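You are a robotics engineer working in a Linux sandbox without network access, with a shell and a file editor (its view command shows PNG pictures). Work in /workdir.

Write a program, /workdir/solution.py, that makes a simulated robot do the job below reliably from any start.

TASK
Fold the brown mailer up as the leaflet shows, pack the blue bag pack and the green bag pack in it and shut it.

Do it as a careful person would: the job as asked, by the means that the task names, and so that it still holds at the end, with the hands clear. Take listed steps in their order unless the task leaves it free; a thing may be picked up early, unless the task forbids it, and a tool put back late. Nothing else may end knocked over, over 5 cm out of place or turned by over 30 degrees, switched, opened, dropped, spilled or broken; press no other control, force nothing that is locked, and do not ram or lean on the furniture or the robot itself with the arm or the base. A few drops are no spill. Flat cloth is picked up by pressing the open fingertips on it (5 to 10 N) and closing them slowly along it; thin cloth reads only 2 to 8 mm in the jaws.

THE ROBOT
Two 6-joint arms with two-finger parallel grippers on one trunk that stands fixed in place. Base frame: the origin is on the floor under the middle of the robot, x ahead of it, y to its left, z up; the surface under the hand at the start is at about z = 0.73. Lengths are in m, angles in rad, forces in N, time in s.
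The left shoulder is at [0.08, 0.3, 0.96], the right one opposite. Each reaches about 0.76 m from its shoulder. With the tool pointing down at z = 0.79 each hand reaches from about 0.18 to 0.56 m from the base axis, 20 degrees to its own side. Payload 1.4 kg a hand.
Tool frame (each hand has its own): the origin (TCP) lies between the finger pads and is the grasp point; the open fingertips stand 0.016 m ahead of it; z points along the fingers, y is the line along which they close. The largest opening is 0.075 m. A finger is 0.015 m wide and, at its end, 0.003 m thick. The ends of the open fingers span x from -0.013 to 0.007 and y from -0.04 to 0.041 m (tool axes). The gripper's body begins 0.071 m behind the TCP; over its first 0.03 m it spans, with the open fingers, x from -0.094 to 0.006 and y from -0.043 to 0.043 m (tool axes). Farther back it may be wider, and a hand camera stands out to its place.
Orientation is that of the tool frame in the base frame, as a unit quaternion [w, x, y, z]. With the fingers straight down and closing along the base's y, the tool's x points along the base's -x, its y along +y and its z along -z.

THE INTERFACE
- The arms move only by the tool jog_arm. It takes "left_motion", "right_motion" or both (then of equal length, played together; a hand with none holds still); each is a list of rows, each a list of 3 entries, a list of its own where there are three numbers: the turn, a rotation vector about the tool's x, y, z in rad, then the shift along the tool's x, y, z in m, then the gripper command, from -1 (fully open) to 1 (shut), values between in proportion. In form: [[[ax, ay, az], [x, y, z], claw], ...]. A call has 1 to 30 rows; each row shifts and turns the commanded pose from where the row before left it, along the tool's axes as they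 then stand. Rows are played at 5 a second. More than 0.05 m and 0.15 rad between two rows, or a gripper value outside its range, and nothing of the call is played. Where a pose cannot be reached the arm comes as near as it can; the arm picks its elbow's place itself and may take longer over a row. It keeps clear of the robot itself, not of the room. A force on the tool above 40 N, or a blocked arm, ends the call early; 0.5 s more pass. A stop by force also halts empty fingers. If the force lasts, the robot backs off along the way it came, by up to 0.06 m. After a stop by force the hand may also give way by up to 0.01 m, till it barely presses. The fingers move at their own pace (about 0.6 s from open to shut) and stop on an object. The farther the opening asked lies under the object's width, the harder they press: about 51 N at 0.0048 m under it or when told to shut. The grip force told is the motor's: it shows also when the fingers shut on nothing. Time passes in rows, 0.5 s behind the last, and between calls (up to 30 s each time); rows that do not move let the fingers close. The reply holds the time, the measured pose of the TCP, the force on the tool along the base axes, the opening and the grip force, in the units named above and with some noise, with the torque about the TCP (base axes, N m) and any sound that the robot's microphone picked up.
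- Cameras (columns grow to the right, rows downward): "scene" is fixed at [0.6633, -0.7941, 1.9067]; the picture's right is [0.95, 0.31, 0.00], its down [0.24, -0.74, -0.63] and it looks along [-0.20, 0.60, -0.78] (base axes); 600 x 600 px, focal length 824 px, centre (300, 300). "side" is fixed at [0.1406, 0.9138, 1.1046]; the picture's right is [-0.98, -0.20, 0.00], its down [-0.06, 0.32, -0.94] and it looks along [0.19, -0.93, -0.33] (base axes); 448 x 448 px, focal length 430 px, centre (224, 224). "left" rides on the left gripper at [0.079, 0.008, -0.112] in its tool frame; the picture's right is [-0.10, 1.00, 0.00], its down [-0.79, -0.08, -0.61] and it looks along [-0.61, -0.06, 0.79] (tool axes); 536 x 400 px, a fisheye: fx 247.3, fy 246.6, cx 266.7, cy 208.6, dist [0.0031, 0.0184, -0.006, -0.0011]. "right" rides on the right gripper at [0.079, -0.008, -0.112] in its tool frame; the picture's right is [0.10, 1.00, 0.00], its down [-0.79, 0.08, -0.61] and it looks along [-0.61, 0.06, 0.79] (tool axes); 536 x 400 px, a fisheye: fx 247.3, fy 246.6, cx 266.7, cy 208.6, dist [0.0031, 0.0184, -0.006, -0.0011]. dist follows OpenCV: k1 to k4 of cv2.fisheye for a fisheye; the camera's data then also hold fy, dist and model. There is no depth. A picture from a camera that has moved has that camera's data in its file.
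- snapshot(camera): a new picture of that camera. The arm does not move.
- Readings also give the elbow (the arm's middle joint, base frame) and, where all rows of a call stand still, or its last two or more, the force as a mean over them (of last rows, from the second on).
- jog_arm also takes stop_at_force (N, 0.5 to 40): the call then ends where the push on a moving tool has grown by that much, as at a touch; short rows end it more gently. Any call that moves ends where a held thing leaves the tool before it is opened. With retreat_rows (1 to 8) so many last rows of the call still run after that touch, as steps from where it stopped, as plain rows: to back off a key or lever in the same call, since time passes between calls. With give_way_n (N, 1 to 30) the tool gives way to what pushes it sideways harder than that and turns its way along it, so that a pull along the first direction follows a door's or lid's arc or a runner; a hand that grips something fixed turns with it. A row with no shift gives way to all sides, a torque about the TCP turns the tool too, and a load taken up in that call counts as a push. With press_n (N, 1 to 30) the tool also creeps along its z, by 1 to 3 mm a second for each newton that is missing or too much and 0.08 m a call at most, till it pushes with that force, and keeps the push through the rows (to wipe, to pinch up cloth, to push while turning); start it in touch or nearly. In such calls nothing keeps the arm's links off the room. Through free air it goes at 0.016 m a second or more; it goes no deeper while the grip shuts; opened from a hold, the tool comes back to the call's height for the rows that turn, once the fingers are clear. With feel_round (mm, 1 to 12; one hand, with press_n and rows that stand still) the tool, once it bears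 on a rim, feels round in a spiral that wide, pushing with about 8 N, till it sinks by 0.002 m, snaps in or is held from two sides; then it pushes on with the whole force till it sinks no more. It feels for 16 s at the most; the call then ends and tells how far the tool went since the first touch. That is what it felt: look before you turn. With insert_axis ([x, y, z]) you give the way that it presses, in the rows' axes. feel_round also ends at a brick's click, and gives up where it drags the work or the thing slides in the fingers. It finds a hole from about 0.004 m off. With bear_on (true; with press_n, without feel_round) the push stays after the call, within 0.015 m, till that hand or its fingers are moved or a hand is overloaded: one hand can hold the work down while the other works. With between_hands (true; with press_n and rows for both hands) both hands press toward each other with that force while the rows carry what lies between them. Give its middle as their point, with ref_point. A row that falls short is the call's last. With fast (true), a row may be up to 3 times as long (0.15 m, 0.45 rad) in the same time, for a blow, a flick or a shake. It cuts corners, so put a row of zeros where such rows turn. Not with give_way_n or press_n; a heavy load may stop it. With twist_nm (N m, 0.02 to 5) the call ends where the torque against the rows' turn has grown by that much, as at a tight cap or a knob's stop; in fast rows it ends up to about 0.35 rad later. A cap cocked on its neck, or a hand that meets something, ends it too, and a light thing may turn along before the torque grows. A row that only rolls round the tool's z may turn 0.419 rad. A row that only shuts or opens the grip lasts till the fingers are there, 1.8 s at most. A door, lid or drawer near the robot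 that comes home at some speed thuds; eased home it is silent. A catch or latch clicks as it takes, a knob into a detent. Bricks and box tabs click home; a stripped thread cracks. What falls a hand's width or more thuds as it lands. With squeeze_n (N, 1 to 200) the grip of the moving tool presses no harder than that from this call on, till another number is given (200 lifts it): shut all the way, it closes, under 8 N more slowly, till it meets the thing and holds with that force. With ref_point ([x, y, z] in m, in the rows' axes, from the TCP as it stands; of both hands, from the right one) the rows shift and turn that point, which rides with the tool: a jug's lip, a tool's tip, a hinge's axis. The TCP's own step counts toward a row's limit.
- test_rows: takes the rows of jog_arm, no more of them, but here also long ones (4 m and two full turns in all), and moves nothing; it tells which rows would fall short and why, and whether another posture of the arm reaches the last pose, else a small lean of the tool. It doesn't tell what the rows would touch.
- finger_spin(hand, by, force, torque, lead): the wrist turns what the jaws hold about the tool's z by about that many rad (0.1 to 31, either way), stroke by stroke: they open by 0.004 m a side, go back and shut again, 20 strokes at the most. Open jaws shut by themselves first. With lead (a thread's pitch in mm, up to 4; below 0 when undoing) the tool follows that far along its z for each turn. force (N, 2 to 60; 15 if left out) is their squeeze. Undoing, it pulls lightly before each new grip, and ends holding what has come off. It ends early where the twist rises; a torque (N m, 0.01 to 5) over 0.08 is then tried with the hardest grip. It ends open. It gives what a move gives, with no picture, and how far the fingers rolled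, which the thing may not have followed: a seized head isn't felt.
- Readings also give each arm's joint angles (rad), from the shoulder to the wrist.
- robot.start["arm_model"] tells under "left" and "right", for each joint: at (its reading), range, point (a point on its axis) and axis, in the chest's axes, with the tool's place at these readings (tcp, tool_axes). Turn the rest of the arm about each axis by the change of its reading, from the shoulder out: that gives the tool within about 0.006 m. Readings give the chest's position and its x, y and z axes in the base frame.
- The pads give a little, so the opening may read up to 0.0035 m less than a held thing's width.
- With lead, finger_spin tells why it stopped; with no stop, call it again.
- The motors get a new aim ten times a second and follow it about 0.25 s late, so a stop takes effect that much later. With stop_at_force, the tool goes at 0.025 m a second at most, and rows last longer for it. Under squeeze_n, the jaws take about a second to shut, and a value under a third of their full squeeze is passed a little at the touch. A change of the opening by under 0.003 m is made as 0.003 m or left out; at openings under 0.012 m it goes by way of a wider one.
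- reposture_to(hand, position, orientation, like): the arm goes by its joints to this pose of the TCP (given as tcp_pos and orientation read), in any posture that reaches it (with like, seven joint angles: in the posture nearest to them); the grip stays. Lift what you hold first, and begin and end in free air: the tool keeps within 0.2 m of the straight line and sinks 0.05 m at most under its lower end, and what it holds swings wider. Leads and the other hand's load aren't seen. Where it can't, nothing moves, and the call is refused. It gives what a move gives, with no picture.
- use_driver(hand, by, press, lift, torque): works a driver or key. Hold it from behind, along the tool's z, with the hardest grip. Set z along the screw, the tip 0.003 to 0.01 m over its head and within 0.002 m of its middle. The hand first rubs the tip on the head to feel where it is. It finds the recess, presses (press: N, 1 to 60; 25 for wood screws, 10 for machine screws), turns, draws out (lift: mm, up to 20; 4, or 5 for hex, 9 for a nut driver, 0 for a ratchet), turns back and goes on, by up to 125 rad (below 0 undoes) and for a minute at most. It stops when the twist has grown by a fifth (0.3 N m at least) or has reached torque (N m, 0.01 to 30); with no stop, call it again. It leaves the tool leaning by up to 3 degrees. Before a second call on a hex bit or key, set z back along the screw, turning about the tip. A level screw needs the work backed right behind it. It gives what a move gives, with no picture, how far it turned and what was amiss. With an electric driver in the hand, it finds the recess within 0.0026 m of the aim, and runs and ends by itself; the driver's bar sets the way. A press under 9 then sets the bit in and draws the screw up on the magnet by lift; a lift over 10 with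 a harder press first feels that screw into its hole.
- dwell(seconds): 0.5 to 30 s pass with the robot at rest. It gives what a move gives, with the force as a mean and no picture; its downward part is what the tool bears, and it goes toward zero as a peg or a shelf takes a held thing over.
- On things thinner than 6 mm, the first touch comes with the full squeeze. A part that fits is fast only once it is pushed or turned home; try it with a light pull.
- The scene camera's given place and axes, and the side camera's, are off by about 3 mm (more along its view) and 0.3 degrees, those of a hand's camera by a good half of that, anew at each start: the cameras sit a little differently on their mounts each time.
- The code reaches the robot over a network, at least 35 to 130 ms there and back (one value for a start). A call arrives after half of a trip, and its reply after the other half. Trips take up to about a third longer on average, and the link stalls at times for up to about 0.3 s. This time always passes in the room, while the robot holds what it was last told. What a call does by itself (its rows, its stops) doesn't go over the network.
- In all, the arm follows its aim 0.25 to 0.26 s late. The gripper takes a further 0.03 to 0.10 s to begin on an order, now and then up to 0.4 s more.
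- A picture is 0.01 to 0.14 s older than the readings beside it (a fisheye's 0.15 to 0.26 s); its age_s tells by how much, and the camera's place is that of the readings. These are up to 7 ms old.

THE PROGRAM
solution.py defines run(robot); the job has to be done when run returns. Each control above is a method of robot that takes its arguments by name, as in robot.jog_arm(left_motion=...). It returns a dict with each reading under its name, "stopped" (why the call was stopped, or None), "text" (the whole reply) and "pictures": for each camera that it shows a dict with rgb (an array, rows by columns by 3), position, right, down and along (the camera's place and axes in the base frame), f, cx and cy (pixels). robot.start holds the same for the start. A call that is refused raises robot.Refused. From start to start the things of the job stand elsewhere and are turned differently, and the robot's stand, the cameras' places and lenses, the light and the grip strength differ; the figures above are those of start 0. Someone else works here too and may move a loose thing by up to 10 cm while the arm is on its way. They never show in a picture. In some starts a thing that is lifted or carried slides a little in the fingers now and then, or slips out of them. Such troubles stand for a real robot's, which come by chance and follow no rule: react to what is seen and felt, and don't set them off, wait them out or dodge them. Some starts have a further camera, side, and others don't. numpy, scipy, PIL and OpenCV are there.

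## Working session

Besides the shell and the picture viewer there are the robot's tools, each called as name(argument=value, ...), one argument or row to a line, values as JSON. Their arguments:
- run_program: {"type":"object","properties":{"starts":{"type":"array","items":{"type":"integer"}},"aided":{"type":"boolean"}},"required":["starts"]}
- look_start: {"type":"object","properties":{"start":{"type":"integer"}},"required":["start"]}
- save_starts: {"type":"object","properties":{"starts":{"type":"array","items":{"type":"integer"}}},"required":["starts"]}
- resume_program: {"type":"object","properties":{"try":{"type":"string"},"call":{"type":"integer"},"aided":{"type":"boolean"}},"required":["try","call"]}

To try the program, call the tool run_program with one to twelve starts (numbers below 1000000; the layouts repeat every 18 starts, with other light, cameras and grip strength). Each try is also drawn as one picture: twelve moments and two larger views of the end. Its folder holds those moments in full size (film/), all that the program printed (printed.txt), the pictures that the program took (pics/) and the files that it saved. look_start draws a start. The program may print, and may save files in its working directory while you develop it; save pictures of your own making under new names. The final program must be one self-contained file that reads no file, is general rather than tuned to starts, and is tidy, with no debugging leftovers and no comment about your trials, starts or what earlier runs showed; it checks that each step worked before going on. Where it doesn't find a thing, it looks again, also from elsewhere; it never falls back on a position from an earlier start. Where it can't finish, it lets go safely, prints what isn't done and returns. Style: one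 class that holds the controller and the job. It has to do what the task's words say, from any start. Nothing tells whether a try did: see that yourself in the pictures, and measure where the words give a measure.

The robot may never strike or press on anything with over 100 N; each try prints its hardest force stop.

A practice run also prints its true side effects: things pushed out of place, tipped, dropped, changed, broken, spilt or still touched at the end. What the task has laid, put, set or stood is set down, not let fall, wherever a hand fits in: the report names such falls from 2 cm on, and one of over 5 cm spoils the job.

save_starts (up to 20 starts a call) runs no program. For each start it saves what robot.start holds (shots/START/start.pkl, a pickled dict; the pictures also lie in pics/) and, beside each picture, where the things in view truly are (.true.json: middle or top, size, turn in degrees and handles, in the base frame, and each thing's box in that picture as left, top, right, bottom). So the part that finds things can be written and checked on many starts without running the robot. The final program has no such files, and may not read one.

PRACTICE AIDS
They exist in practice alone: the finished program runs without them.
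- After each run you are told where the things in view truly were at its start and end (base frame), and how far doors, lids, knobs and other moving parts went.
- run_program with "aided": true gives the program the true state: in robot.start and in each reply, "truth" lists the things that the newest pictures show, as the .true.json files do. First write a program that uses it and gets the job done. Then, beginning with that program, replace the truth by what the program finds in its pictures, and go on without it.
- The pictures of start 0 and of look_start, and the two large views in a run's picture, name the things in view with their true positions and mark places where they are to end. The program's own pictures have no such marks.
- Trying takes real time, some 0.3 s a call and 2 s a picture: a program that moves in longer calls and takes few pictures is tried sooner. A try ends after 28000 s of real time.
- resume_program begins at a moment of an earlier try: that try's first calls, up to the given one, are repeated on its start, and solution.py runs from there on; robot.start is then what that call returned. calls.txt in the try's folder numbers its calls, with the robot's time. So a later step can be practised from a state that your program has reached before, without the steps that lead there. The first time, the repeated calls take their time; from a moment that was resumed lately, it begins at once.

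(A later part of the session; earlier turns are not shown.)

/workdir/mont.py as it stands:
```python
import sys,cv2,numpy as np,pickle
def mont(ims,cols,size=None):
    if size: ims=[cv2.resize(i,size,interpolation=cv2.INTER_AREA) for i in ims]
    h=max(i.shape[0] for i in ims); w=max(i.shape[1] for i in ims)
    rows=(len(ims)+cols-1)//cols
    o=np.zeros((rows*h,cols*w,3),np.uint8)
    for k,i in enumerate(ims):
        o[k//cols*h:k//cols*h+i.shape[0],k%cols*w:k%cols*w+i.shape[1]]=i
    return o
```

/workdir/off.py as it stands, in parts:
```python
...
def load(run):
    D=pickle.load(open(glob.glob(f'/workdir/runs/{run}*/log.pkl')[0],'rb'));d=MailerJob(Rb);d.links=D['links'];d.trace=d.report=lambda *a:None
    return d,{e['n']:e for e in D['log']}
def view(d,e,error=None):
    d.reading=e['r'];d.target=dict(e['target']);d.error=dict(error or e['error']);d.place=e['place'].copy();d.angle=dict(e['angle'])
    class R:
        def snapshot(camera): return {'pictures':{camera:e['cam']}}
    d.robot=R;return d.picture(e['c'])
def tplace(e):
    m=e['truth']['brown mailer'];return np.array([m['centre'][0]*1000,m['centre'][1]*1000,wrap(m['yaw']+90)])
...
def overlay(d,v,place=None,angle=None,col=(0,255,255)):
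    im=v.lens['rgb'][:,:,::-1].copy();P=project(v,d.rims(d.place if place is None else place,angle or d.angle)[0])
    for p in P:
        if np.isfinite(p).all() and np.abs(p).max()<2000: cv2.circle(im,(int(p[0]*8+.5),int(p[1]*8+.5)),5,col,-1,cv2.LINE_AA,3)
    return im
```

```bash
cd /workdir && cat src/5_walls.py src/6_sides.py
```

```text
    # -------------------------------------------------------- front and back walls

    def on_wall(self, crease, along, radius, slope, lean, width=0, press=0, moment=0, bend=0, **more):
        """Jaws on a wall whose crease lies at X = crease and which rises at `slope` from -X, or on its ear, bent by `bend`.

        `press` keeps the crease on the table while `moment` bends the wall over the base."""
        up = np.array([-np.cos(slope * DEG), 0, np.sin(slope * DEG)])
        ear = rot(up * bend * DEG)
        through = (crease - np.sign(crease) * 1000 * moment / max(press, 1), np.clip(along, -75, 75), 0)
        return self.leg((crease, 90, 1.5) + radius * up + (along - 90) * ear[:, 1], ear @ attitude(-90, 90 - slope, -lean),
                        width, push=(0, 0, -press), at=through, **more)

    def check_grip(self, hand, what):
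        self.trace('grip ' + what, hand)
        if not 1 < self.read_width(hand) < 9:
            raise Trouble(f'the {what} is not in the jaws')

    def take_front_wall(self, hand, along):
        def jaws(radius, width, **more):
            return self.on_wall(-54, along + (radius - 32) * np.tan(30 * DEG), radius, self.angle['front'], 30, width, **more)

        self.go({hand: dict(jaws(110, 56), swing=True)})
        self.go({hand: [jaws(75, 56), jaws(48, 56 if self.angle['front'] > 60 else 36, pace=10), jaws(44, 30, rows=2),
                        jaws(32, 26, pace=7), jaws(32, 0, rows=4)]})
        self.check_grip(hand, 'front wall')
        self.holder, self.held_place = hand, self.place

    def slide(self, hand, grip, place, lift=0):
        """Slide the mailer to `place`; `grip` gives the holding hand's leg for a lift and a place."""
        change = np.subtract(place, self.held_place)
        count = int(max(np.hypot(*change[:2]) / 30, abs(change[2]) / 8)) + 1
        self.go({hand: [grip(lift, place=self.held_place + change * i / count) for i in range(count + 1)] +
                       [grip(0, place=place, rows=2)]})
        self.place = self.held_place = np.array(place, float)

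    def carry(self, along, slope, place, lift=4):
        """Slide the mailer to `place` by its front wall."""
        self.slide(self.holder, lambda up, **more: self.on_wall(-54, along, 32 + up, slope, 30, **more), place, lift)

    def start_front_wall(self):
        """One hand pinches the flat wall's edge up a little, the other slips under and folds it."""
        self.align_blank()
        lifter, folder = self.mirror, -self.mirror
        inset = (-42, -42, -43.5, -40.5, -45)[self.attempt]

        def lift(roll, width, push=(0, 0, 0), height=6, rows=3):
            return self.leg((inset, 45, height), (-90, roll, -12), width, fingertip(1, max(width, 70)), push, rows=rows)

        def wedge(x, height=3.5, **more):
            return self.leg((x, -66, height), (-90, 66, 0), 26, fingertip(-1, 24), **more)

        def fold(slope, lift=0, width=0, **more):
            return self.on_wall(-54, -66, 41 + lift, slope, 0, width, **more)

        self.go({lifter: dict(lift(2, 75, height=70, rows=None), swing=True), folder: dict(wedge(-150, 70), swing=True)})
        for tilt in (1.5, 2.5, 1):
            self.go({lifter: [lift(tilt, 75, height=20), lift(tilt, 75, rows=4)],
                     folder: [wedge(-140, 22, rows=3), wedge(-135, 12, rows=3)]})
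            self.go({lifter: lift(tilt, 75, (0, 0, -17), rows=4)})
            self.go({lifter: lift(tilt, 54, (2, 0, -17), rows=5)}, squeeze_n=10)
            self.go({lifter: lift(-6, 54, (2, 0, -17), rows=5)})
            self.go({lifter: lift(-8, 54, (2, 0, -17), rows=1), folder: wedge(-130, push=(0, 0, -2), rows=4)})
            self.trace('pinch', lifter)
            if self.reading[NAME[lifter] + '_finger_force'] > 2:
                break
            self.go({lifter: [lift(0, 54, rows=4), lift(0, 75, rows=4)]}, squeeze_n=200)
        else:
            raise Trouble('the edge of the front wall is not pinched')
        self.go({folder: wedge(-93, push=(1.8, 0, -2), rows=5)})
        self.trace('wedge', folder)
        self.go({folder: self.leg((-92.5, -66, 15.5), (-90, 66, 0), 0, rows=4)}, rest=2)
        self.check_grip(folder, 'front wall')
        self.go({folder: fold(28, press=6, moment=0.35, rows=3)})
        self.go({lifter: [lift(-6, 75), lift(-15, 75, height=70, rows=None), self.aside(lifter)]}, squeeze_n=200)
        self.go({folder: [fold(slope, press=7, moment=0.35) for slope in (45, 60, 75, 90)]})
        self.wait(8)
        self.go({folder: [fold(70, press=4, moment=0.2), fold(50)]})
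        self.held_place = self.place
        self.slide(folder, lambda up, **more: fold(50, up, **more), (self.depth, -self.mirror * 30, self.mirror * 90), 4)
        self.go({folder: [fold(50, 0, 24, rows=3), fold(50, 59, 24)]})

    def turn_blank(self, y, turn):
        """Hold the front wall from the side away from the lid, and slide the mailer round."""
        if not self.holder:
            self.take_front_wall(-self.mirror, -25)
        self.carry(-25, self.angle['front'], (self.depth, self.mirror * y, self.mirror * turn))

    def start_back_wall(self):
        """One hand keeps the back wall flat while the other swings the base up by the front wall."""
        def swung(angle, pull=4.0):
            a, slope = angle * DEG, 50 + angle * 0.6
            hinge = np.array([54 - 108 * np.cos(a), -25, 1.5 + 108 * np.sin(a)])
            point = hinge + 32 * np.array([-np.cos(slope * DEG), 0, np.sin(slope * DEG)])
            return self.leg(point, (-90, 90 - slope, -30), 0, push=pull * np.array([np.sin(a), 0, np.cos(a)]), at=hinge)

        def press(back, force=0, **more):
            return self.leg((70 + 0.65 * back, -20, 4 + back), (-90, -33, 0), 0, push=(0, 0, -force), **more)

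        self.turn_blank(-70, 103)
        holder, presser = self.holder, -self.holder
        self.go({presser: [dict(press(80), swing=True), press(15), press(0, rows=3), press(0, 18, rows=5)]})
        self.go({holder: [swung(angle) for angle in range(10, 81, 10)]})
        self.wait(25)
        self.trace('swung', holder, presser)
        self.go({holder: [swung(angle, (angle - 40) / 10) for angle in range(70, 39, -10)]})
        self.go({presser: [press(0, rows=3), press(80), self.aside(presser)]})
        self.go({holder: [swung(angle, 0) for angle in range(30, -1, -10)]})
        self.check_grip(holder, 'front wall')

    def stand_front_wall(self):
        """Bend the front wall far over the base, so that it springs back to upright."""
        def fold(slope, press):
            return self.on_wall(-54, -25, 32, slope, 30, press=press, moment=press * 0.055)

        if not self.holder:
            self.turn_blank(-70, 103)
        self.go({self.holder: [fold(slope, 8) for slope in range(67, 148, 10)]})
        self.wait(25)
        self.go({self.holder: [fold(135, 6), fold(120, 4), fold(105, 2), fold(90, 0)]})
        self.check_grip(self.holder, 'front wall')
        self.angle['front'] = 87
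        self.turn_blank(-100, 40)
        self.look()

    def stand_back_wall(self):
        """Do the same with the back wall, holding it by an ear."""
        folder = self.mirror

        def fold(angle, width=0, back=0, press=0, **more):
            return self.on_wall(54, 121 + back * np.sin(56 * DEG), 34 + back * np.cos(56 * DEG), 180 - angle, 56,
                                width, press, press * 0.055, np.interp(angle, (115, 155), (0, -24)), **more)

        if not self.holder and self.angle['back'] < 65:
            self.turn_blank(-100, 40)
            self.look()
        start = self.angle['back']
        self.go({folder: [dict(fold(start, 50, 110), swing=True), fold(start, 50, 50), fold(start, 40, pace=10),
                          fold(start, rows=5)]})
        self.check_grip(folder, 'back ear')
        if self.holder:
            self.go({self.holder: [self.on_wall(-54, along, radius, 70, 30, width, rows=4, place=self.held_place)
                                   for along, radius, width in ((-25, 32, 0), (-25, 32, 30), (10, 95, 30))] +
                                  [self.aside(self.holder)]})
        self.angle['front'] = 81
        self.holder, self.held_place = None, self.place
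        self.go({folder: [fold(angle, press=8) for angle in (55, 65, 75)]})
        self.slide(folder, lambda _, **more: fold(72, **more), (min(self.depth, 430), -folder * 130, 0))
        self.go({folder: [fold(angle, press=8) for angle in range(89, 160, 10)]})
        self.wait(25)
        self.snap('scene')
        self.trace('over', folder)
        self.go({folder: [fold(145, press=7), fold(131, press=5), fold(117, press=3), fold(103, press=1), fold(89)]})
        self.slide(folder, lambda _, **more: fold(89, **more), (430, 0, 0))
        self.go({folder: [fold(89, 30, rows=4), fold(89, 30, 70)]})

    # --------------------------------------------------------- ears and side walls

    def front_grip(self, tip=0, press=14, lean=0):
        """The holder's leg, with the mailer tipped toward the holder's side or the front wall leaning out."""
        turn, pivot = rot([-tip * DEG, 0, 0]), np.array([0, 93, 0])
        point = pivot + turn @ ((-54 - 32 * np.sin(lean * DEG), 48, 33.5) - pivot)
        return self.leg(point, turn @ attitude(-90, lean, -30), 0, push=(0, 0, -press),
                        at=(-54, 93 if tip else 35, 0), rows=4, place=self.held_place, mirror=self.holder)

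    def take_box(self, hand):
        """Have a hand grip the upright front wall on its own side."""
        if self.holder != hand:
            if self.place[2] * hand < -20:
                self.turn_box(-hand, 0, 0)
            if self.holder:
                self.release_box()
                self.look()
            self.mirror = hand
            self.go({hand: dict(self.on_wall(-80, 130, 140, 88, 25, 44), swing=True)})
            self.take_front_wall(hand, 48)
            self.angle['front'] = 89
        self.mirror = hand

    def release_box(self):
        def jaws(crease, along, radius, width, **more):
            return self.on_wall(crease, along, radius, 89, 30, width, place=self.held_place, mirror=hand, **more)

        hand, self.holder = self.holder, None
        self.go({hand: [jaws(-54, 48, 32, 0, rows=3), jaws(-54, 48, 32, 30, rows=4), jaws(-54, 70, 100, 30)]})
        if self.place[2] * hand > 30:
            self.go({hand: [self.free((275, hand * y, 170), (-hand * 90,)) for y in (-40, 120)]})
        else:
            self.go({hand: jaws(-80, 130, 140, 30)})

    def hold_box(self, hand, ahead=430):
        """Have a hand keep the mailer pressed on the table, square to the robot, for the other to work on."""
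        if self.holder != hand:
            self.take_box(hand)
            self.carry(48, 90, (ahead, 0, 0), lift=2)
            self.go({hand: self.front_grip()})
            self.look()
        self.mirror = -hand

    def turn_box(self, hand, y, turn):
        """Turn the mailer so that its lid stands out of a wrist's way, and let go of it."""
        if self.holder or (np.abs(self.place - (440, hand * y, hand * turn)) > (25, 50, 12)).any():
            self.take_box(hand)
            self.carry(48, 90, (440, hand * y, hand * turn), lift=2)
            self.release_box()
            self.look()

    def fold_ear(self, hand, end):
        """Sweep an ear (end -1 front, +1 back) far inward with the shut fingertips.

        The back wall stands free, so its ear is pushed low and far out at first: else the wall leans in and the ear digs in."""
        radii, heights, pitch = ((44, 34), (13, 23), 30) if end > 0 else ((31, 31), (18, 18), 24)

        def sweep(angle, clear=4, radius=None, height=None, force=0, **more):
            a, radius = angle * DEG, radius or np.interp(angle, (40, 85), radii)
            along, outward = np.array([-end * np.sin(a), np.cos(a), 0]), np.array([end * np.cos(a), np.sin(a), 0])
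            point = np.array([end * 55, 90, height or np.interp(angle, (40, 85), heights)]) + radius * along + clear * outward
            roll = np.interp(angle, (10, 110), (0, -30)) if end > 0 else 0
            return self.leg(point, (86, roll, pitch), 0, push=-force * outward, **more)

        self.hold_box(-hand)
        room = 34 + 45 / np.tan(self.angle['back'] * DEG) * (end > 0)
        self.go({hand: [dict(sweep(0, room, 80, 90), swing=True), sweep(0, room, 45, 30), sweep(0, room - 8), sweep(0, 14)]})
        arc = [sweep(angle, force=1.2 + 0.6 * self.attempt) for angle in np.linspace(10, 142 + 6 * end, 11)]
        self.go({hand: arc}, rest=2)
        self.trace(f'ear {self.distance(hand, arc[-1]):.1f}', hand)
        if self.distance(hand, arc[-1]) > 17:
            raise Trouble('the ear does not give way')
        self.wait(25)
        self.go({hand: [sweep(120), sweep(90), sweep(90, 50, height=40), sweep(90, 90, height=90)]})

    def nudge_back_wall(self, hand):
        """Push the back wall upright from behind, reaching in under the lid's wing."""
        def finger(x, out=0, **more):
            return self.leg((x, 74 + out, 30 + out / 2), (0, -67, -15), 0, **more)

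        self.go({hand: [dict(finger(70, 110), swing=True), finger(88, 40), finger(88),
                        finger(57, push=(-1.5, 0, 0), pace=6)]}, rest=2)
        self.trace('nudged', hand)
        self.go({hand: [finger(75, rows=3), finger(65, 110)]})
        self.angle['back'] = 88
        self.look()

    def roll_side(self, hand):
        """Lift a side flap by its edge, stand it up, roll it over the ears and seat it.

        The front wall has to lean out a little meanwhile, or the side's top comes to rest on it."""
        def finger(y, z, roll, pitch, width, force=(0, 0), **more):
            return self.leg((-10, y, z), (0, roll, pitch), width, fingertip(-1, width), push=(0, *force), **more)

        def lift(angle, force=1.0, **more):
            c, s = np.cos(angle * DEG), np.sin(angle * DEG)
            return finger(93 + 100 * c, 100 * s, np.interp(angle, (45, 90), (-45, -10)), np.interp(angle, (10, 60), (0, -36)),
                          np.interp(angle, (60, 90), (0, 20)), (-force * s, force * c), **more)

        def over(angle, radius=40, **more):
            c, s = np.cos(angle * DEG), np.sin(angle * DEG)
            y = 89 - radius * s + 2 * c
            width = np.clip(np.interp(angle, (90, 135), (108, 97)) - y, 12, 62)
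            return finger(y, 60 + radius * c + 2 * s, np.interp(angle, (90, 160), (-10, 0)), -36, width,
                          (-2.5 * c, -2.5 * s), **more)

        def astride(angle, force=1.5):
            c, s = np.cos(angle * DEG), np.sin(angle * DEG)
            return self.leg((-10, 93 + 42 * c + 3 * s, 42 * s), (0, max(angle - 112, -62), np.interp(angle, (40, 90), (-10, -36))),
                            66, fingertip(1, 66), push=(0, -force * s, force * c), pace=10)

        self.hold_box(-hand)
        for _ in range(2):
            if self.angle['back'] < 86:
                self.nudge_back_wall(hand)
        if self.angle['outer', hand] > 72:
            self.go({hand: [dict(finger(150, 130, 0, -36, 38), swing=True), finger(72, 90, 0, -36, 38)]})
            return self.seat_side(hand)
        if self.angle['top', hand] + self.angle['inner', hand] > 60 and self.angle['outer', hand] > 30:
            self.go({hand: [dict(finger(150, 130, -62, -10, 66), swing=True), finger(150, 85, -62, -10, 66)] +
                           [astride(angle) for angle in (35, 50, 65, 78, 90)], -hand: self.front_grip(lean=LEAN)})
            self.snap(NAME[hand])
            self.trace('astride', hand)
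        else:
            self.go({-hand: [self.front_grip(0, 2), self.front_grip(9, 2)],
                     hand: [dict(finger(260, 70, -45, 0, 0), swing=True), finger(245, 12, -45, 0, 0)]})
            self.go({hand: lift(6, 0, pace=10)})
            self.go({-hand: self.front_grip(lean=LEAN), hand: lift(14, rows=4)})
            self.trace('under', hand)
            self.go({hand: [lift(angle) for angle in (25, 35, 45, 55, 67, 80, 92)] + [over(20)]})
            self.trace('up', hand)
            self.go({hand: [over(angle, pace=10) for angle in (35, 50, 65, 80, 95)]})
        self.go({hand: [over(angle, pace=10) for angle in (110, 125, 140, 155, 170)]})
        self.snap(NAME[hand])
        self.trace('over', hand)
        self.seat_side(hand)

    def seat_side(self, hand):
        """Squeeze the rolled side flat low down, then stroke it downward till its two tabs click."""
        def jaws(height, width, press=0, **more):
            return self.leg((-10, 96, height), (0, 0, -36), width, fingertip(1, max(width, 10)), (0, 0, -press), **more)

        self.go({hand: [jaws(28, 38, rows=4), jaws(16, 38, rows=6), jaws(18, 0, rows=7)], -hand: self.front_grip(lean=LEAN)},
                squeeze_n=200)
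        self.trace('squeezed', hand)
        if not 5 < self.read_width(hand) < 17:
            raise Trouble('the rolled side is not in the jaws')
        stroke, squeeze = [jaws(18, 0, rows=2), jaws(10, 0, 15.5, rows=8), jaws(10, 0, 15.5, rows=2)], 8
        for lean in LEAN + np.array([0, 1, -1, 2, 0]):
            with suppress(Trouble):
                self.go({hand: stroke}, squeeze_n=squeeze)
            self.snap(NAME[hand])
            self.trace('stroked', hand)
            self.go({hand: jaws(14, 0, rows=4), -hand: self.front_grip(lean=lean * (self.clicks < 2))})
            if self.clicks >= 2:
                self.angle.update(side_folds(hand, SEATED))
                self.go({hand: [jaws(16, 28, rows=4), self.leg((-50, 91, 90), (0, 0, -36), 28)]}, squeeze_n=200)
                return
            stroke, squeeze = [jaws(10, 0, 17, rows=10), jaws(10, 0, 17, rows=15)], 14
            self.go({hand: [jaws(14, 16, rows=3), jaws(24, 16, rows=3), jaws(24, 0, rows=8)]}, squeeze_n=squeeze)
        raise Trouble('the tabs do not click')
```

```bash
cd /workdir && cat src/7_lid.py src/9_tail.py build.py dev.py whole.py
```

```text
    # ------------------------------------------------------------- packing and lid

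    def stow_pack(self, name, level):
        """Lay a pack lengthwise in the middle of the mailer, on `level` packs that are in it already."""
        hand = LEFT if self.packs[name][1] > 0 else RIGHT
        top, turn = 20 + 17 * level, (0, 0, -20)

        def inside(x, y, z, width=None, **more):
            return self.leg((x, y, z), (-90, 0, turn[2]), width, **more)

        def locate():
            self.go({hand: inside(-10, 0, 90, 61)}, rest=4)
            place, score = self.search_pack(name, self.picture(NAME[hand]), self.place + [0, 0, 90], top)
            self.report('inside', name, place, score)
            offset = self.frame()[0].T @ [*(place - self.place)[:2], top]
            return offset if score > 0.55 and (np.abs(offset[:2]) < (35, 45)).all() else None

        def lay(y):
            self.go({hand: [inside(-4, y, top + 5, pace=10), inside(-4, y, top - 11, pace=8)]}, rest=2)
            self.go({hand: [inside(-4, y, top - 11, 61, rows=4), inside(-4, y, 50, pace=8)]}, squeeze_n=200)

        self.turn_box(hand, 40, 50)
        self.mirror, offset = hand, None
        if self.attempt:
            self.go({hand: dict(inside(-40, 200, 130), swing=True)})
            offset = locate()
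            self.go({hand: inside(-40, 200, 130)})
        if offset is None:
            point, turn, middle = self.grip_pack(name, hand, self.find_pack(name, hand) if self.attempt else self.packs[name])
            self.go({hand: [self.spot(point + [0, 0, 20], turn), inside(150, 230, 40), inside(-8, 210, 80), inside(-8, middle, 80)]})
            self.trace('above', hand)
            if self.read_width(hand) < 45:
                raise Trouble(f'the {name} pack has slipped from the jaws')
            lay(middle)
        for _ in range(4):
            offset = locate()
            if offset is None:
                break
            if abs(offset[1]) < 8:
                self.go({hand: inside(-40, 200, 130)})
                self.look()
                return
            x, y = np.clip(offset[0], -12, 8), offset[1]
            self.go({hand: [inside(x, y, 55, 65), inside(x, y, top - 11, pace=7)]}, rest=1)
            self.go({hand: inside(x, y, top - 11, 0, rows=7)}, squeeze_n=10)
            self.trace('again', hand)
            self.go({hand: inside(x, y, top + 5, pace=8)})
            lay(0)
        raise Trouble(f'the {name} pack is not seen in the middle of the mailer')

    def panel_point(self, name, point, **folds):
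        R, t = panel_poses({**self.angle, **folds})[name]
        return R @ point + t

    def fold_wing(self, hand):
        """Sweep a wing forward with one finger, then squeeze it toward the lid with the other behind.

        The lid gives way to the push, so the finger's arc is centred ahead of it at first."""
        def finger(y, ahead, width, force=(0, 0), turn=None, **more):
            point = self.panel_point('lid', (165, y, ahead))
            return self.leg(point, (turn or heel, 0, 43), width, fingertip(1, width), push=(*force, 0), **more)

        def comfort(turn):
            corners = (190, -25, 65), (125, -25, 65), (115, 37, 65), (45, 5, 0), (170, 40, 65)
            return min(0.1, *(self.slack(hand, self.posture(hand, finger(*corner, turn=turn))) for corner in corners))

        def sweep(angle, force=0, clear=3, **more):
            c, s, radius = np.cos(angle * DEG), np.sin(angle * DEG), np.interp(angle, (60, 90), (43, 40))
            ahead = radius * s - clear * c + np.interp(angle, (0, 25, 55, 90), (0, 10, 8, 0))
            width = np.clip(ahead + np.interp(angle, (100, 135), (25, 6)), 14, 70) if angle > 90 else 65
            return finger(82 + radius * c + clear * s, ahead, width, (-force * c, -force * s), **more)

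        self.hold_box(-hand, 418)
        heel = max((88, 90, 86, 92, 84, 95, 81, 98), key=comfort)
        self.go({hand: [dict(finger(190, -25, 65), swing=True), finger(125, -25, 65)]})
        self.go({hand: [sweep(0, pace=12), sweep(15, 1.5, pace=12)]})
        push = self.insist(hand, lambda force: sweep(32, force, rows=3), 3)
        self.go({hand: [sweep(angle, np.interp(angle, (60, 120, 150), (push, 2.5, 0)), pace=12) for angle in range(45, 166, 15)] +
                       [finger(45, 5, 0, rows=4)]}, rest=2)
        self.snap(NAME[hand])
        self.trace('flat', hand)
        if not 4 < self.read_width(hand) < 12:
            raise Trouble('the wing and the lid are not in the jaws')
        self.wait(20)
        self.go({hand: [sweep(angle, rows=3) for angle in (160, 150, 135, 120, 105, 90)] +
                       [finger(125, 40, 65, pace=10), finger(170, 40, 65)]})

    def face_lid(self):
        """Stand the mailer with its front toward the right hand, as long as the lid leaves the front wall free."""
        if self.angle['lid'] < 15:
            self.turn_box(LEFT, -50, 100)
        self.mirror = LEFT

    def back_stop(self, gap, force=0, height=42, **more):
        """The left hand's shut fingertips behind the back wall."""
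        return self.leg((58 + gap, 0, height), (-90, -66, -10), 0, push=(-force, 0, 0), **more)

    def stop_approach(self):
        return [dict(self.back_stop(60, height=120), swing=True), self.back_stop(20), self.back_stop(0, pace=6)]

    def stop_retreat(self):
        return [self.back_stop(20, rows=3), self.back_stop(60, height=120)]

    def crease_tuck(self):
        """Grip the tuck flap from above and bend it forward, while the other hand backs the mailer."""
        def jaws(fold, radius=32, width=0, force=0, lid=0, **more):
            point = self.panel_point('tuck', (217.4 + radius, 10 + radius * np.tan(28 * DEG), 0), lid=lid, tuck=fold)
            turn = (-90, fold + lid + self.angle['back'] - 90, -28)
            return self.leg(point, turn, width, push=(force, 0, -force), at=(54, 15, 60), **more)

        def bend(*steps):
            self.go({RIGHT: [jaws(fold, force=force, lid=lid, rows=2) for fold, force, lid in steps],
                     LEFT: [self.back_stop(0, max(force - 1, 0), rows=2) for _, force, _ in steps]})
            return self.gap(RIGHT, jaws(steps[-1][0], lid=steps[-1][2]))

        self.face_lid()
        lid, tuck = self.angle['lid'], self.angle['tuck']
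        self.go({RIGHT: [dict(jaws(tuck, 100, 50, lid=lid), swing=True), jaws(tuck, 65, 50, lid=lid),
                         jaws(tuck, 32, 36, lid=lid, pace=8), jaws(tuck, lid=lid, rows=5)], LEFT: self.stop_approach()})
        self.check_grip(RIGHT, 'tuck flap')
        steps = np.c_[np.linspace(tuck, 94, 13), np.interp(range(13), (0, 4, 12), (0, 3.5 + lid / 15, 4.5 + lid / 15)),
                      np.interp(range(13), (0, 6, 12), (lid, -3, -9))][1:]
        for part in np.split(steps, 4):
            gap = bend(*part)
            self.snap('scene')
            self.trace(f'tuck bent {self.frame()[0].T @ gap}', RIGHT, LEFT)
            if gap[2] > 14:
                raise Trouble('the tuck flap has slid in the jaws')
        self.wait(12)
        bend((80, 2, -5), (65, 1, 0), (52, 0, 0))
        self.go({RIGHT: [jaws(52, width=30, rows=4), jaws(52, 85, 30)], LEFT: self.stop_retreat()})

    def on_tuck(self, lid, tuck, reach, force=(0, 0), height=0, width=50, **more):
        """The right hand's front finger on the tuck flap, `reach` from its crease, pushing backward and down."""
        point = self.panel_point('tuck', (217.4 + reach, 0, -2.5), lid=lid, tuck=tuck) + [0, 0, height]
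        return self.leg(point, (-90, min(lid / 2.6, 20), -35), width, fingertip(-1, 50), (force[0], 0, -force[1]), **more)

    def crease_lid(self):
        """Bend the lid forward by leaning on its tuck flap."""
        self.face_lid()
        lid, tuck = self.angle['lid'], self.angle['tuck']
        self.go({RIGHT: [dict(self.on_tuck(lid, tuck, 27, height=35), swing=True), self.on_tuck(lid, tuck, 27, pace=8)]})
        self.go({RIGHT: [self.on_tuck(angle, tuck + min((angle - lid) / 2, 12), 24, (0, 2), pace=10)
                         for angle in np.linspace(lid, 50, 7)[1:]]})
        self.insist(RIGHT, lambda force: self.on_tuck(56, tuck + 12, 24, (0, force), rows=3), 2)
        self.wait(12)
        self.snap('right')
        self.trace('lid bent', RIGHT)
        self.go({RIGHT: [self.on_tuck(48, tuck + 5, 24, rows=4), self.on_tuck(36, tuck, 24, width=70, rows=4),
                         self.on_tuck(30, tuck, 24, height=60, width=70)]})

    def tuck_lid(self):
        """Push the tuck flap in over the front wall, against the other hand, and press the lid down with the rear finger."""
        def rear(x, z, roll, force=(0, 0), width=50, **more):
            return self.leg((x, 0, z), (-90, roll, -35), width, fingertip(1, 50), (force[0], 0, -force[1]), **more)

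        self.face_lid()
        level, most = ((44, 6.5), (41, 7.3), (46, 6), (39, 8), (43, 7))[self.attempt]
        lid, tuck = self.angle['lid'], min(self.angle['tuck'], 80)
        self.go({RIGHT: [dict(self.on_tuck(lid, tuck, 35, height=35), swing=True), self.on_tuck(lid, tuck, 35, pace=8)],
                 LEFT: self.stop_approach()})
        self.trace('placed', RIGHT, LEFT)
        shares = np.arange(1, 7) / 6
        push = [self.on_tuck(np.interp(share, (0, 0.6), (lid, level)), tuck + share * (114 - tuck), 35, (most * share, 1.5), rows=2)
                for share in shares]
        self.go({RIGHT: push, LEFT: [self.back_stop(0, max(most * share - 2, 0), rows=2) for share in shares]}, rest=1)
        self.snap('right')
        for leg in [push[-1]] + [self.on_tuck(angle, 114, 35, (most, 2.5), rows=4) for angle in (54, 62, 69)]:
            self.go({RIGHT: leg})
            self.trace(f'down {self.shortfall(RIGHT, leg):.1f}', RIGHT, LEFT)
            if not -22 < self.shortfall(RIGHT, leg) < 7:
                raise Trouble('the tuck flap does not pass inside the front wall')
        self.go({RIGHT: [rear(0, 79, 16, (0, 4), rows=4), rear(-15, 83, 10, (-2, 4), rows=4), rear(-28, 82, 5, (-2, 5), rows=4),
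                         rear(-28, 64, 5, (0, 7), rows=5)], LEFT: self.back_stop(0, rows=4)})
        self.wait(10)
        self.snap('right')
        self.trace('held', RIGHT, LEFT)
        self.go({RIGHT: [rear(-28, 66, 5, rows=4), rear(-35, 150, 10, width=70)], LEFT: self.stop_retreat()})

    def press_lid(self):
        """Press the lid home and keep it there till its crease has set."""
        def press(lid, force, height=0, **more):
            point = self.panel_point('lid', (195, 0, -2.5), lid=lid) + [0, 0, height]
            return self.leg(point, (-90, 10, -30), 0, push=(0, 0, -force), **more)

        lid = self.angle['lid']
        self.go({RIGHT: [dict(press(lid, 0, 50), swing=True), press(lid, 0, pace=8), press(max(lid, 80), 4, pace=6),
                         press(92, 8 + 2 * self.attempt, pace=6)]})
        self.wait(20)
        self.trace('pressed', RIGHT)
        self.go({RIGHT: [press(90, 0, rows=4), press(90, 0, 60)]})

    # --------------------------------------------------------------------- the job

    def persist(self, step, *arguments):
        """Do a step; where it goes wrong, let go, look again and repeat it."""
        for self.attempt in range(ATTEMPTS):
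            try:
                return step(*arguments)
            except Trouble as trouble:
                print(f'Setback: {trouble}.')
                self.withdraw()
                if self.attempt == ATTEMPTS - 1:
                    raise
                if self.depth:
                    self.look()

    def fold(self, expected, margin, step, *arguments, whole=False):
        """Repeat a step till its panels are seen within `margin` degrees of the expected folds.

        Where the eye cannot tell enough, `whole` also asks that the step has passed all its own checks."""
        self.clicks = 0
        for self.attempt in range(ATTEMPTS):
            passed = not whole
            try:
                step(*arguments)
                self.angle.update(expected)
                passed = True
            except Trouble as trouble:
                print(f'Setback: {trouble}.')
                self.withdraw()
            self.look(expected)
            if passed and all(self.angle[name] > angle - margin for name, angle in expected.items()):
                self.mark(step.__name__ + ''.join(map(str, arguments)))
                return
        raise Trouble('a panel does not stay folded')

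    def lay_out(self):
        self.persist(self.survey)
        self.persist(self.move_pack_aside, 'blue', LEFT)
        self.persist(self.move_pack_aside, 'green', RIGHT)
        self.persist(self.align_blank)
        self.persist(self.calibrate_arms, SURVEY_TURNS)
        self.mark('ready')

    def raise_walls(self):
        self.fold({'front': 48}, 23, self.start_front_wall)
        self.fold({'back': 40}, 15, self.start_back_wall)
        self.loose = ('back',)
        self.persist(self.stand_front_wall)
        self.fold({'back': 82}, 14, self.stand_back_wall)

    def fold_ears(self):
        for hand in (LEFT, RIGHT):
            self.fold({('front ear', hand): 88}, 38, self.fold_ear, hand, -1)
            self.fold({('back ear', hand): 88}, 38, self.fold_ear, hand, 1)

    def roll_sides(self):
        for hand in (RIGHT, LEFT):
            self.fold({('outer', hand): 90}, 18, self.roll_side, hand, whole=True)
            self.angle.update(side_folds(hand, SEATED))
        self.angle.update(front=90, back=89)
        self.loose = ('lid',)

    def pack(self):
        self.persist(self.stow_pack, 'blue', 0)
        self.mark('blue')
        self.persist(self.stow_pack, 'green', 1)
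        self.mark('green')

    def fold_flaps(self):
        for hand in (LEFT, RIGHT):
            self.fold({('wing', hand): 103}, 15, self.fold_wing, hand)
        self.fold({'tuck': 54}, 19, self.crease_tuck, whole=True)
        self.angle['tuck'] = np.clip(self.angle['tuck'], 52, 56)

    def shut(self):
        self.fold({'lid': 38, 'tuck': 54}, 16, self.crease_lid)
        self.fold({'lid': 88, 'tuck': 92}, 14, self.tuck_lid)
        self.fold({'lid': 91, 'tuck': 89, ('wing', LEFT): 98, ('wing', RIGHT): 98}, 6, self.press_lid)

    def work(self):
        stages = [('lay the work out', self.lay_out), ('raise the front and back walls', self.raise_walls),
                  ('fold the ears in', self.fold_ears), ('roll the side walls over', self.roll_sides),
                  ('put the packs in', self.pack), ('fold the wings and the tuck flap', self.fold_flaps),
                  ('shut the lid', self.shut)]
        for index, (_, stage) in enumerate(stages):
            try:
                stage()
            except Trouble as trouble:
                self.withdraw()
                print(f'Stopped, because {trouble}. Not done: ' + '; '.join(text for text, _ in stages[index:]) + '.')
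                return
        print('The mailer is folded, packed and shut.')


def run(robot):
    MailerJob(robot).work()
import glob
open('/workdir/job.py','w').write(''.join(open(f).read() for f in sorted(glob.glob('/workdir/src/*.py'))))
"""dev harness: truth, marks, logs"""
import numpy as np,pickle,re
from job import *
np.set_printoptions(precision=1,suppress=True,linewidth=200)
def key(n):
    w=n.split()[2:]
    s={'left':1,'right':-1}.get(w[0])
    if s: return ({'front ear':'front ear','back ear':'back ear','outer wall':'outer','wall top':'top','inner wall':'inner','lid wing':'wing'}[' '.join(w[1:])],s)
    return w[0]
def short(k): return k if isinstance(k,str) else 'LR'[k[1]<0]+''.join(w[0] for w in k[0].split())
class Spy:
    def __init__(s,robot,job): s.r=robot;s.j=job;s.start=robot.start;s.Refused=robot.Refused
    def __getattr__(s,name):
        def f(**k):
            r=getattr(s.r,name)(**k);j=s.j
            j.n+=1;j.note(r)
            e=dict(kind=name,n=j.n,r={a:b for a,b in r.items() if a not in('pictures','truth')},truth=dict(j.truth),target=dict(j.target),error=dict(j.error),place=j.place.copy(),angle=dict(j.angle),st={a:(b.copy() if isinstance(b,(dict,set)) else b) for a,b in j.__dict__.items() if a not in('robot','log','reading','sounds')})
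            if name=='snapshot': e.update(c=k['camera'],cam=r['pictures'][k['camera']],r={a:b for a,b in j.reading.items() if a not in('pictures','truth')},kind='snap')
            j.log.append(e)
            if r.get('stopped') or any('out of reach' in a for a in r): j.say(f"STOP {j.n} {r['stopped']} {[(a,r[a]) for a in r if 'out of reach' in a]}")
            for a in r:
                if 'sound' in a or 'hear' in a: j.say(f'SOUND {j.n} {r[a]}')
            return r
        return f
class Dev(MailerJob):
    DRY=False
    def __init__(s,robot,resume=None):
        s.n=0;s.truth={};s.log=[]
        if resume:
            if isinstance(resume[1],int):
                e=[e for e in pickle.load(open(f'/workdir/runs/{resume[0]}/log.pkl','rb'))['log'] if e['n']==resume[1]][0];st=dict(e['st'],reading=e['r'],sounds=[])
                if e['kind']=='snap':
                    e=[e for e in pickle.load(open(f'/workdir/runs/{resume[0]}/log.pkl','rb'))['log'] if e['n']==resume[1]+1][0];st.update(place=e['st']['place'],angle=e['st']['angle'])
            else: st=pickle.load(open(f'/workdir/runs/{resume[0]}/state_{resume[1]}.pkl','rb'))
            if 'cmd' in st:
                robot.start['arm_model']=st['model'];MailerJob.__init__(s,robot)
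                for h,n in NAME.items():
                    s.command[h]=st['cmd'][n];s.width[h]=(1-st['grip'][n])*37.5;s.error[h]=st['par'][n];s.target[h]=st['qc'][n];s.aim[h]=st['aim'][n];s.heading[h]=st['dir'][n];s.sightings[h]=st['obs'][n]
                s.n=st['n'];s.truth=st['truth']
            else: s.adrift=set();s.clicks=0;s.__dict__.update(st)
            if not s.DRY and 'left_tcp_pos' in robot.start: s.reading=robot.start
        else: MailerJob.__init__(s,robot)
        s.robot=Spy(robot,s);s.note(robot.start)
    def note(s,r):
        t=r.get('truth')
        if t:
            for x in (t['things'] if isinstance(t,dict) else t): s.truth[x['name']]=dict(x,n=s.n)
    def tplace(s):
        m=s.truth['brown mailer'];return np.array([m['centre'][0]*1000,m['centre'][1]*1000,wrap(m['yaw']+90)])
    def tangles(s): return {key(n):t['now'] for n,t in s.truth.items() if 'now' in t}
    def cheat(s,*cams):
        for c in cams: s.robot.snapshot(camera=c)
        s.place=s.tplace();s.angle.update(s.tangles())
    def trace(s,tag,*hands):
        o=f'[{s.n}] {tag}'
        for h in hands: o+=f" {NAME[h][0]}{s.frame()[0].T@(s.where(h)[0]-[*s.place[:2],0])} F{s.frame()[0].T@s.reading[NAME[h]+'_wrist_force']} w{s.read_width(h):.1f}"
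        if 'brown mailer' in s.truth:
            m=s.truth['brown mailer'];o+=f" | {s.tplace().round().astype(int)} z{m['centre'][2]*1000-731.5:.0f} t{m['tilt']} "+' '.join(f"{short(key(n))}={t['now']:.0f}"+('' if t['n']==s.n else '?') for n,t in sorted(s.truth.items()) if 'now' in t and abs(t['now'])>1.9 and not re.search(s.HIDE,n))
        s.say(o,tag)
    def view(s,*a,**k): pass
    def withdraw(s):
        import sys
        s.say(f'[{s.n}] WITHDRAW {sys.exc_info()[1]}');MailerJob.withdraw(s)
    QUIET=();HIDE='xx'
    def report(s,tag,*a):
        if tag=='look':
            pl,an,sh,c,un=a;o=f'[{s.n}] look {pl} {sh:.2f} {c} '
            T=s.tangles() if 'brown mailer' in s.truth else None
            if T is not None: o+=f"err {(pl-s.tplace()+180)%360-180} t{s.truth['brown mailer']['tilt']} "
            o+=' '.join(f'{short(k)}={v:.0f}'+(f"({T.get(k,0):.0f})" if T is not None else '') for k,v in an.items() if k in tuple(un)+s.loose or T is not None and abs(T.get(k,0)-v)>10)
            return s.say(o,tag)
        o=f'[{s.n}] {tag} '+' '.join(f'{x:.2f}' if isinstance(x,(float,np.floating)) else str(x) for x in a)
        if tag=='blank' and 'brown mailer' in s.truth: o+=f' err {(a[0]-s.tplace()+180)%360-180}'
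        if tag in('pack','near','laid','inside') and a[0]+' bag pack' in s.truth:
            t=s.truth[a[0]+' bag pack'];o+=f" err {(a[1]-[t['centre'][0]*1000,t['centre'][1]*1000,t['yaw']]+90)%180-90}"
        s.say(o,tag)
    def say(s,o,tag=''):
        open('full.txt','a').write(o+'\n')
        if not(s.QUIET is True or tag in s.QUIET): print(o)
    def snap(s,*cams):
        for c in cams: s.robot.snapshot(camera=c)
    def mark(s,name):
        st={k:v for k,v in s.__dict__.items() if k not in('robot','log')};st['reading']={k:v for k,v in s.reading.items() if k!='pictures'}
        pickle.dump(st,open(f'state_{name}.pkl','wb'));s.say(f"MARK {name} {s.n} t={s.reading.get('time_s')}",'mark')
    def save(s): pickle.dump(dict(log=s.log,links=s.links,truth=s.truth),open('log.pkl','wb'))
    def route(s,hand,legs):
        st=MailerJob.route(s,hand,legs)
        if st and not s.DRY:
            q=min((x[0] for x in st),key=lambda q:s.slack(hand,q))
            if s.slack(hand,q)<.01:
                import sys;f=sys._getframe(1);names=[]
                while f: names.append(f.f_code.co_name);f=f.f_back
                s.say(f'TIGHT {s.n} {NAME[hand]} {s.slack(hand,q):.2f} {np.array2string(q,precision=2)} {[n for n in names if n not in("go","<dictcomp>")][:2]}')
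        return st
    def out_of_reach(s,routes):
        for h,st in routes.items():
            for i,x in enumerate(st):
                if s.slack(h,x[0])<-.05: (print if s.DRY else s.say)(f'REACH {s.n} {NAME[h]} {i} {len(st)} {np.array2string(x[0],precision=2)}');break
        if not s.DRY: raise Trouble('reach')
def main(f,resume=None):
    def run(robot):
        d=Dev(robot,resume)
        try: f(d)
        except Trouble as e: print('TROUBLE',e);d.trace('end',1,-1)
        finally: d.save()
    return run
import sys; sys.path.insert(0,'/workdir')
from dev import *
def f(d):
    d.QUIET=True
    d.work()
run=main(f)
```

```bash
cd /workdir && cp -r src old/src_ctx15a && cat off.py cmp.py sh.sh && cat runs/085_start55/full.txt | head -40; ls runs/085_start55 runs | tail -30
```

```text
"""offline: rebuild views from a run's log"""
import build,pickle,glob,sys,time
from dev import *
from mont import mont
class Rb: start=dict(pickle.load(open('/workdir/shots/14/start.pkl','rb')));Refused=Exception
def load(run):
    D=pickle.load(open(glob.glob(f'/workdir/runs/{run}*/log.pkl')[0],'rb'));d=MailerJob(Rb);d.links=D['links'];d.trace=d.report=lambda *a:None
    return d,{e['n']:e for e in D['log']}
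def view(d,e,error=None):
    d.reading=e['r'];d.target=dict(e['target']);d.error=dict(error or e['error']);d.place=e['place'].copy();d.angle=dict(e['angle'])
    class R:
        def snapshot(camera): return {'pictures':{camera:e['cam']}}
    d.robot=R;return d.picture(e['c'])
def tplace(e):
    m=e['truth']['brown mailer'];return np.array([m['centre'][0]*1000,m['centre'][1]*1000,wrap(m['yaw']+90)])
def tangles(e): return {key(n):t['now'] for n,t in e['truth'].items() if 'now' in t}
def overlay(d,v,place=None,angle=None,col=(0,255,255)):
    im=v.lens['rgb'][:,:,::-1].copy();P=project(v,d.rims(d.place if place is None else place,angle or d.angle)[0])
    for p in P:
        if np.isfinite(p).all() and np.abs(p).max()<2000: cv2.circle(im,(int(p[0]*8+.5),int(p[1]*8+.5)),5,col,-1,cv2.LINE_AA,3)
    return im
import sys,pickle,cv2,numpy as np
from mont import mont
# cmp.py cols scale crop(x0,y0,x1,y1) run:n ...
ims=[];c=[int(x) for x in sys.argv[3].split(',')];cache={}
for a in sys.argv[4:]:
    run,ns=a.split(':');run=run if 'start' in run else run[:3]+'_start'+run[3:]
    D={e['n']:e for e in pickle.load(open(f'runs/{run}/log.pkl','rb'))['log']}
    for n in ns.split(','):
        im=D[int(n)]['cam']['rgb'][c[1]:c[3],c[0]:c[2],::-1].copy();im=cv2.resize(im,None,fx=float(sys.argv[2]),fy=float(sys.argv[2]),interpolation=cv2.INTER_CUBIC)
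        im=(255*(im/255.)**.7).astype(np.uint8);cv2.putText(im,f'{run[9:]}:{n}',(5,22),0,.7,(0,0,255),2);ims.append(im)
cv2.imwrite('v/a.png',mont(ims,int(sys.argv[1])))
#!/bin/bash
sed -E 's/ [LR](be|fe|i|o|t)=[0-9?-]+//g; s/ z-?0 t0//; s/ (back|front)=(89|9[01])\??//g; s/ [LR]w=10[2-4]\??//g' runs/$1/full.txt | cut -c1-${2:-200}
[2] blank [474.7  48.1  81.7] 0.17 77 err [179.7  76.1 114.7]
[4] blank [ 504.2  102.8 -163.6] 0.05 106 err [-150.8  130.8 -130.6]
[6] blank [ 373.4  -11.1 -123.5] 0.11 81 err [ 78.4  16.9 -90.5]
[8] blank [291.9 -33.9 -33.7] 0.96 54 err [-3.1 -5.9 -0.7]
[9] WITHDRAW the flat mailer is not found
[23] blank [475.1  48.8  82. ] 0.20 76 err [-179.9   76.8  115. ]
[25] blank [ 504.1  105.7 -163.3] 0.08 107 err [-150.9  133.7 -130.3]
[27] blank [ 367.2  -24.2 -130.4] 0.23 82 err [ 72.2   3.8 -97.4]
[29] blank [291.9 -33.9 -33.7] 0.94 54 err [-3.1 -5.9 -0.7]
[30] WITHDRAW the flat mailer is not found
[44] blank [474.2  46.6  81.3] 0.19 77 err [179.2  74.6 114.3]
[46] blank [ 504.6  103.3 -163.7] 0.07 107 err [-150.4  131.3 -130.7]
[48] blank [ 366.8  -24.6 -130.4] 0.23 78 err [ 71.8   3.4 -97.4]
[50] blank [291.8 -33.9 -33.8] 0.96 54 err [-3.2 -5.9 -0.8]
[51] WITHDRAW the flat mailer is not found
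[65] blank [473.9  46.7  81.3] 0.21 73 err [178.9  74.7 114.3]
[67] blank [ 502.3  106.1 -163.8] 0.06 113 err [-152.7  134.1 -130.8]
[69] blank [ 367.5  -24.1 -130.5] 0.22 77 err [ 72.5   3.9 -97.5]
[71] blank [292.  -34.  -33.7] 0.96 54 err [-3.  -6.  -0.7]
[72] WITHDRAW the flat mailer is not found
[86] blank [474.4  47.   81.4] 0.19 74 err [179.4  75.  114.4]
[88] blank [ 501.6  105.8 -163.8] 0.07 107 err [-153.4  133.8 -130.8]
[90] blank [ 368.1  -23.5 -130.8] 0.23 77 err [ 73.1   4.5 -97.8]
[92] blank [291.9 -33.9 -33.7] 0.96 54 err [-3.1 -5.9 -0.7]
[93] WITHDRAW the flat mailer is not found
[105] WITHDRAW the flat mailer is not found
077_start51
078_start51
079_start49
080_start49
081_start46
082_start38
083_start41
084_start50
085_start52
085_start53
085_start54
085_start55
085_start56
085_start57
085_start58
085_start59
085_start60
085_start61
085_start62
085_start63

runs/085_start55:
calls.txt
film
film.png
full.txt
log.pkl
pics
printed.txt
solution.py
```

```bash
cd /workdir && cat > t55.py <<'EOF'
from off import *
d,E=load('085_start55')
ims=[]
for n in (2,4,6,8):
    e=E[n];v=view(d,e)
    im=overlay(d,v,tplace(e))
    im[v.clear<.5]=(im[v.clear<.5]*.6+np.array([0,0,100])).astype(np.uint8)
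    ims.append(im)
    print(v.origin, {k:np.round(e['r'][k],2) for k in e['r'] if 'tcp' in k or 'elbow' in k})
cv2.imwrite('v/a.png',mont(ims,2))
EOF
python t55.py; ls shots | wc -l; ls shots
```

```text
[ 22.7 849.4 990.2] {'left_tcp_pos': array([0.3, 0.4, 0.9]), 'left_elbow': array([0.2, 0.3, 1.2]), 'right_tcp_pos': array([ 0.3, -0.4,  0.9]), 'right_elbow': array([ 0.2, -0.3,  1.2])}
[ 22.7 849.4 990.2] {'left_tcp_pos': array([0.3, 0.4, 1. ]), 'left_elbow': array([0.1, 0.3, 1.2]), 'right_tcp_pos': array([ 0.3, -0.4,  1. ]), 'right_elbow': array([ 0.1, -0.3,  1.2])}
[ 22.7 849.4 990.2] {'left_tcp_pos': array([0.3, 0.5, 1. ]), 'left_elbow': array([0.1, 0.4, 1.2]), 'right_tcp_pos': array([ 0.3, -0.5,  1. ]), 'right_elbow': array([ 0.1, -0.4,  1.2])}
[ 22.7 849.4 990.2] {'left_tcp_pos': array([0.3, 0.2, 1. ]), 'left_elbow': array([0.1, 0.3, 1.2]), 'right_tcp_pos': array([ 0.3, -0.2,  1. ]), 'right_elbow': array([ 0.1, -0.3,  1.2])}
18
0
1
10
11
12
13
14
15
16
17
2
3
4
5
6
7
8
9
```

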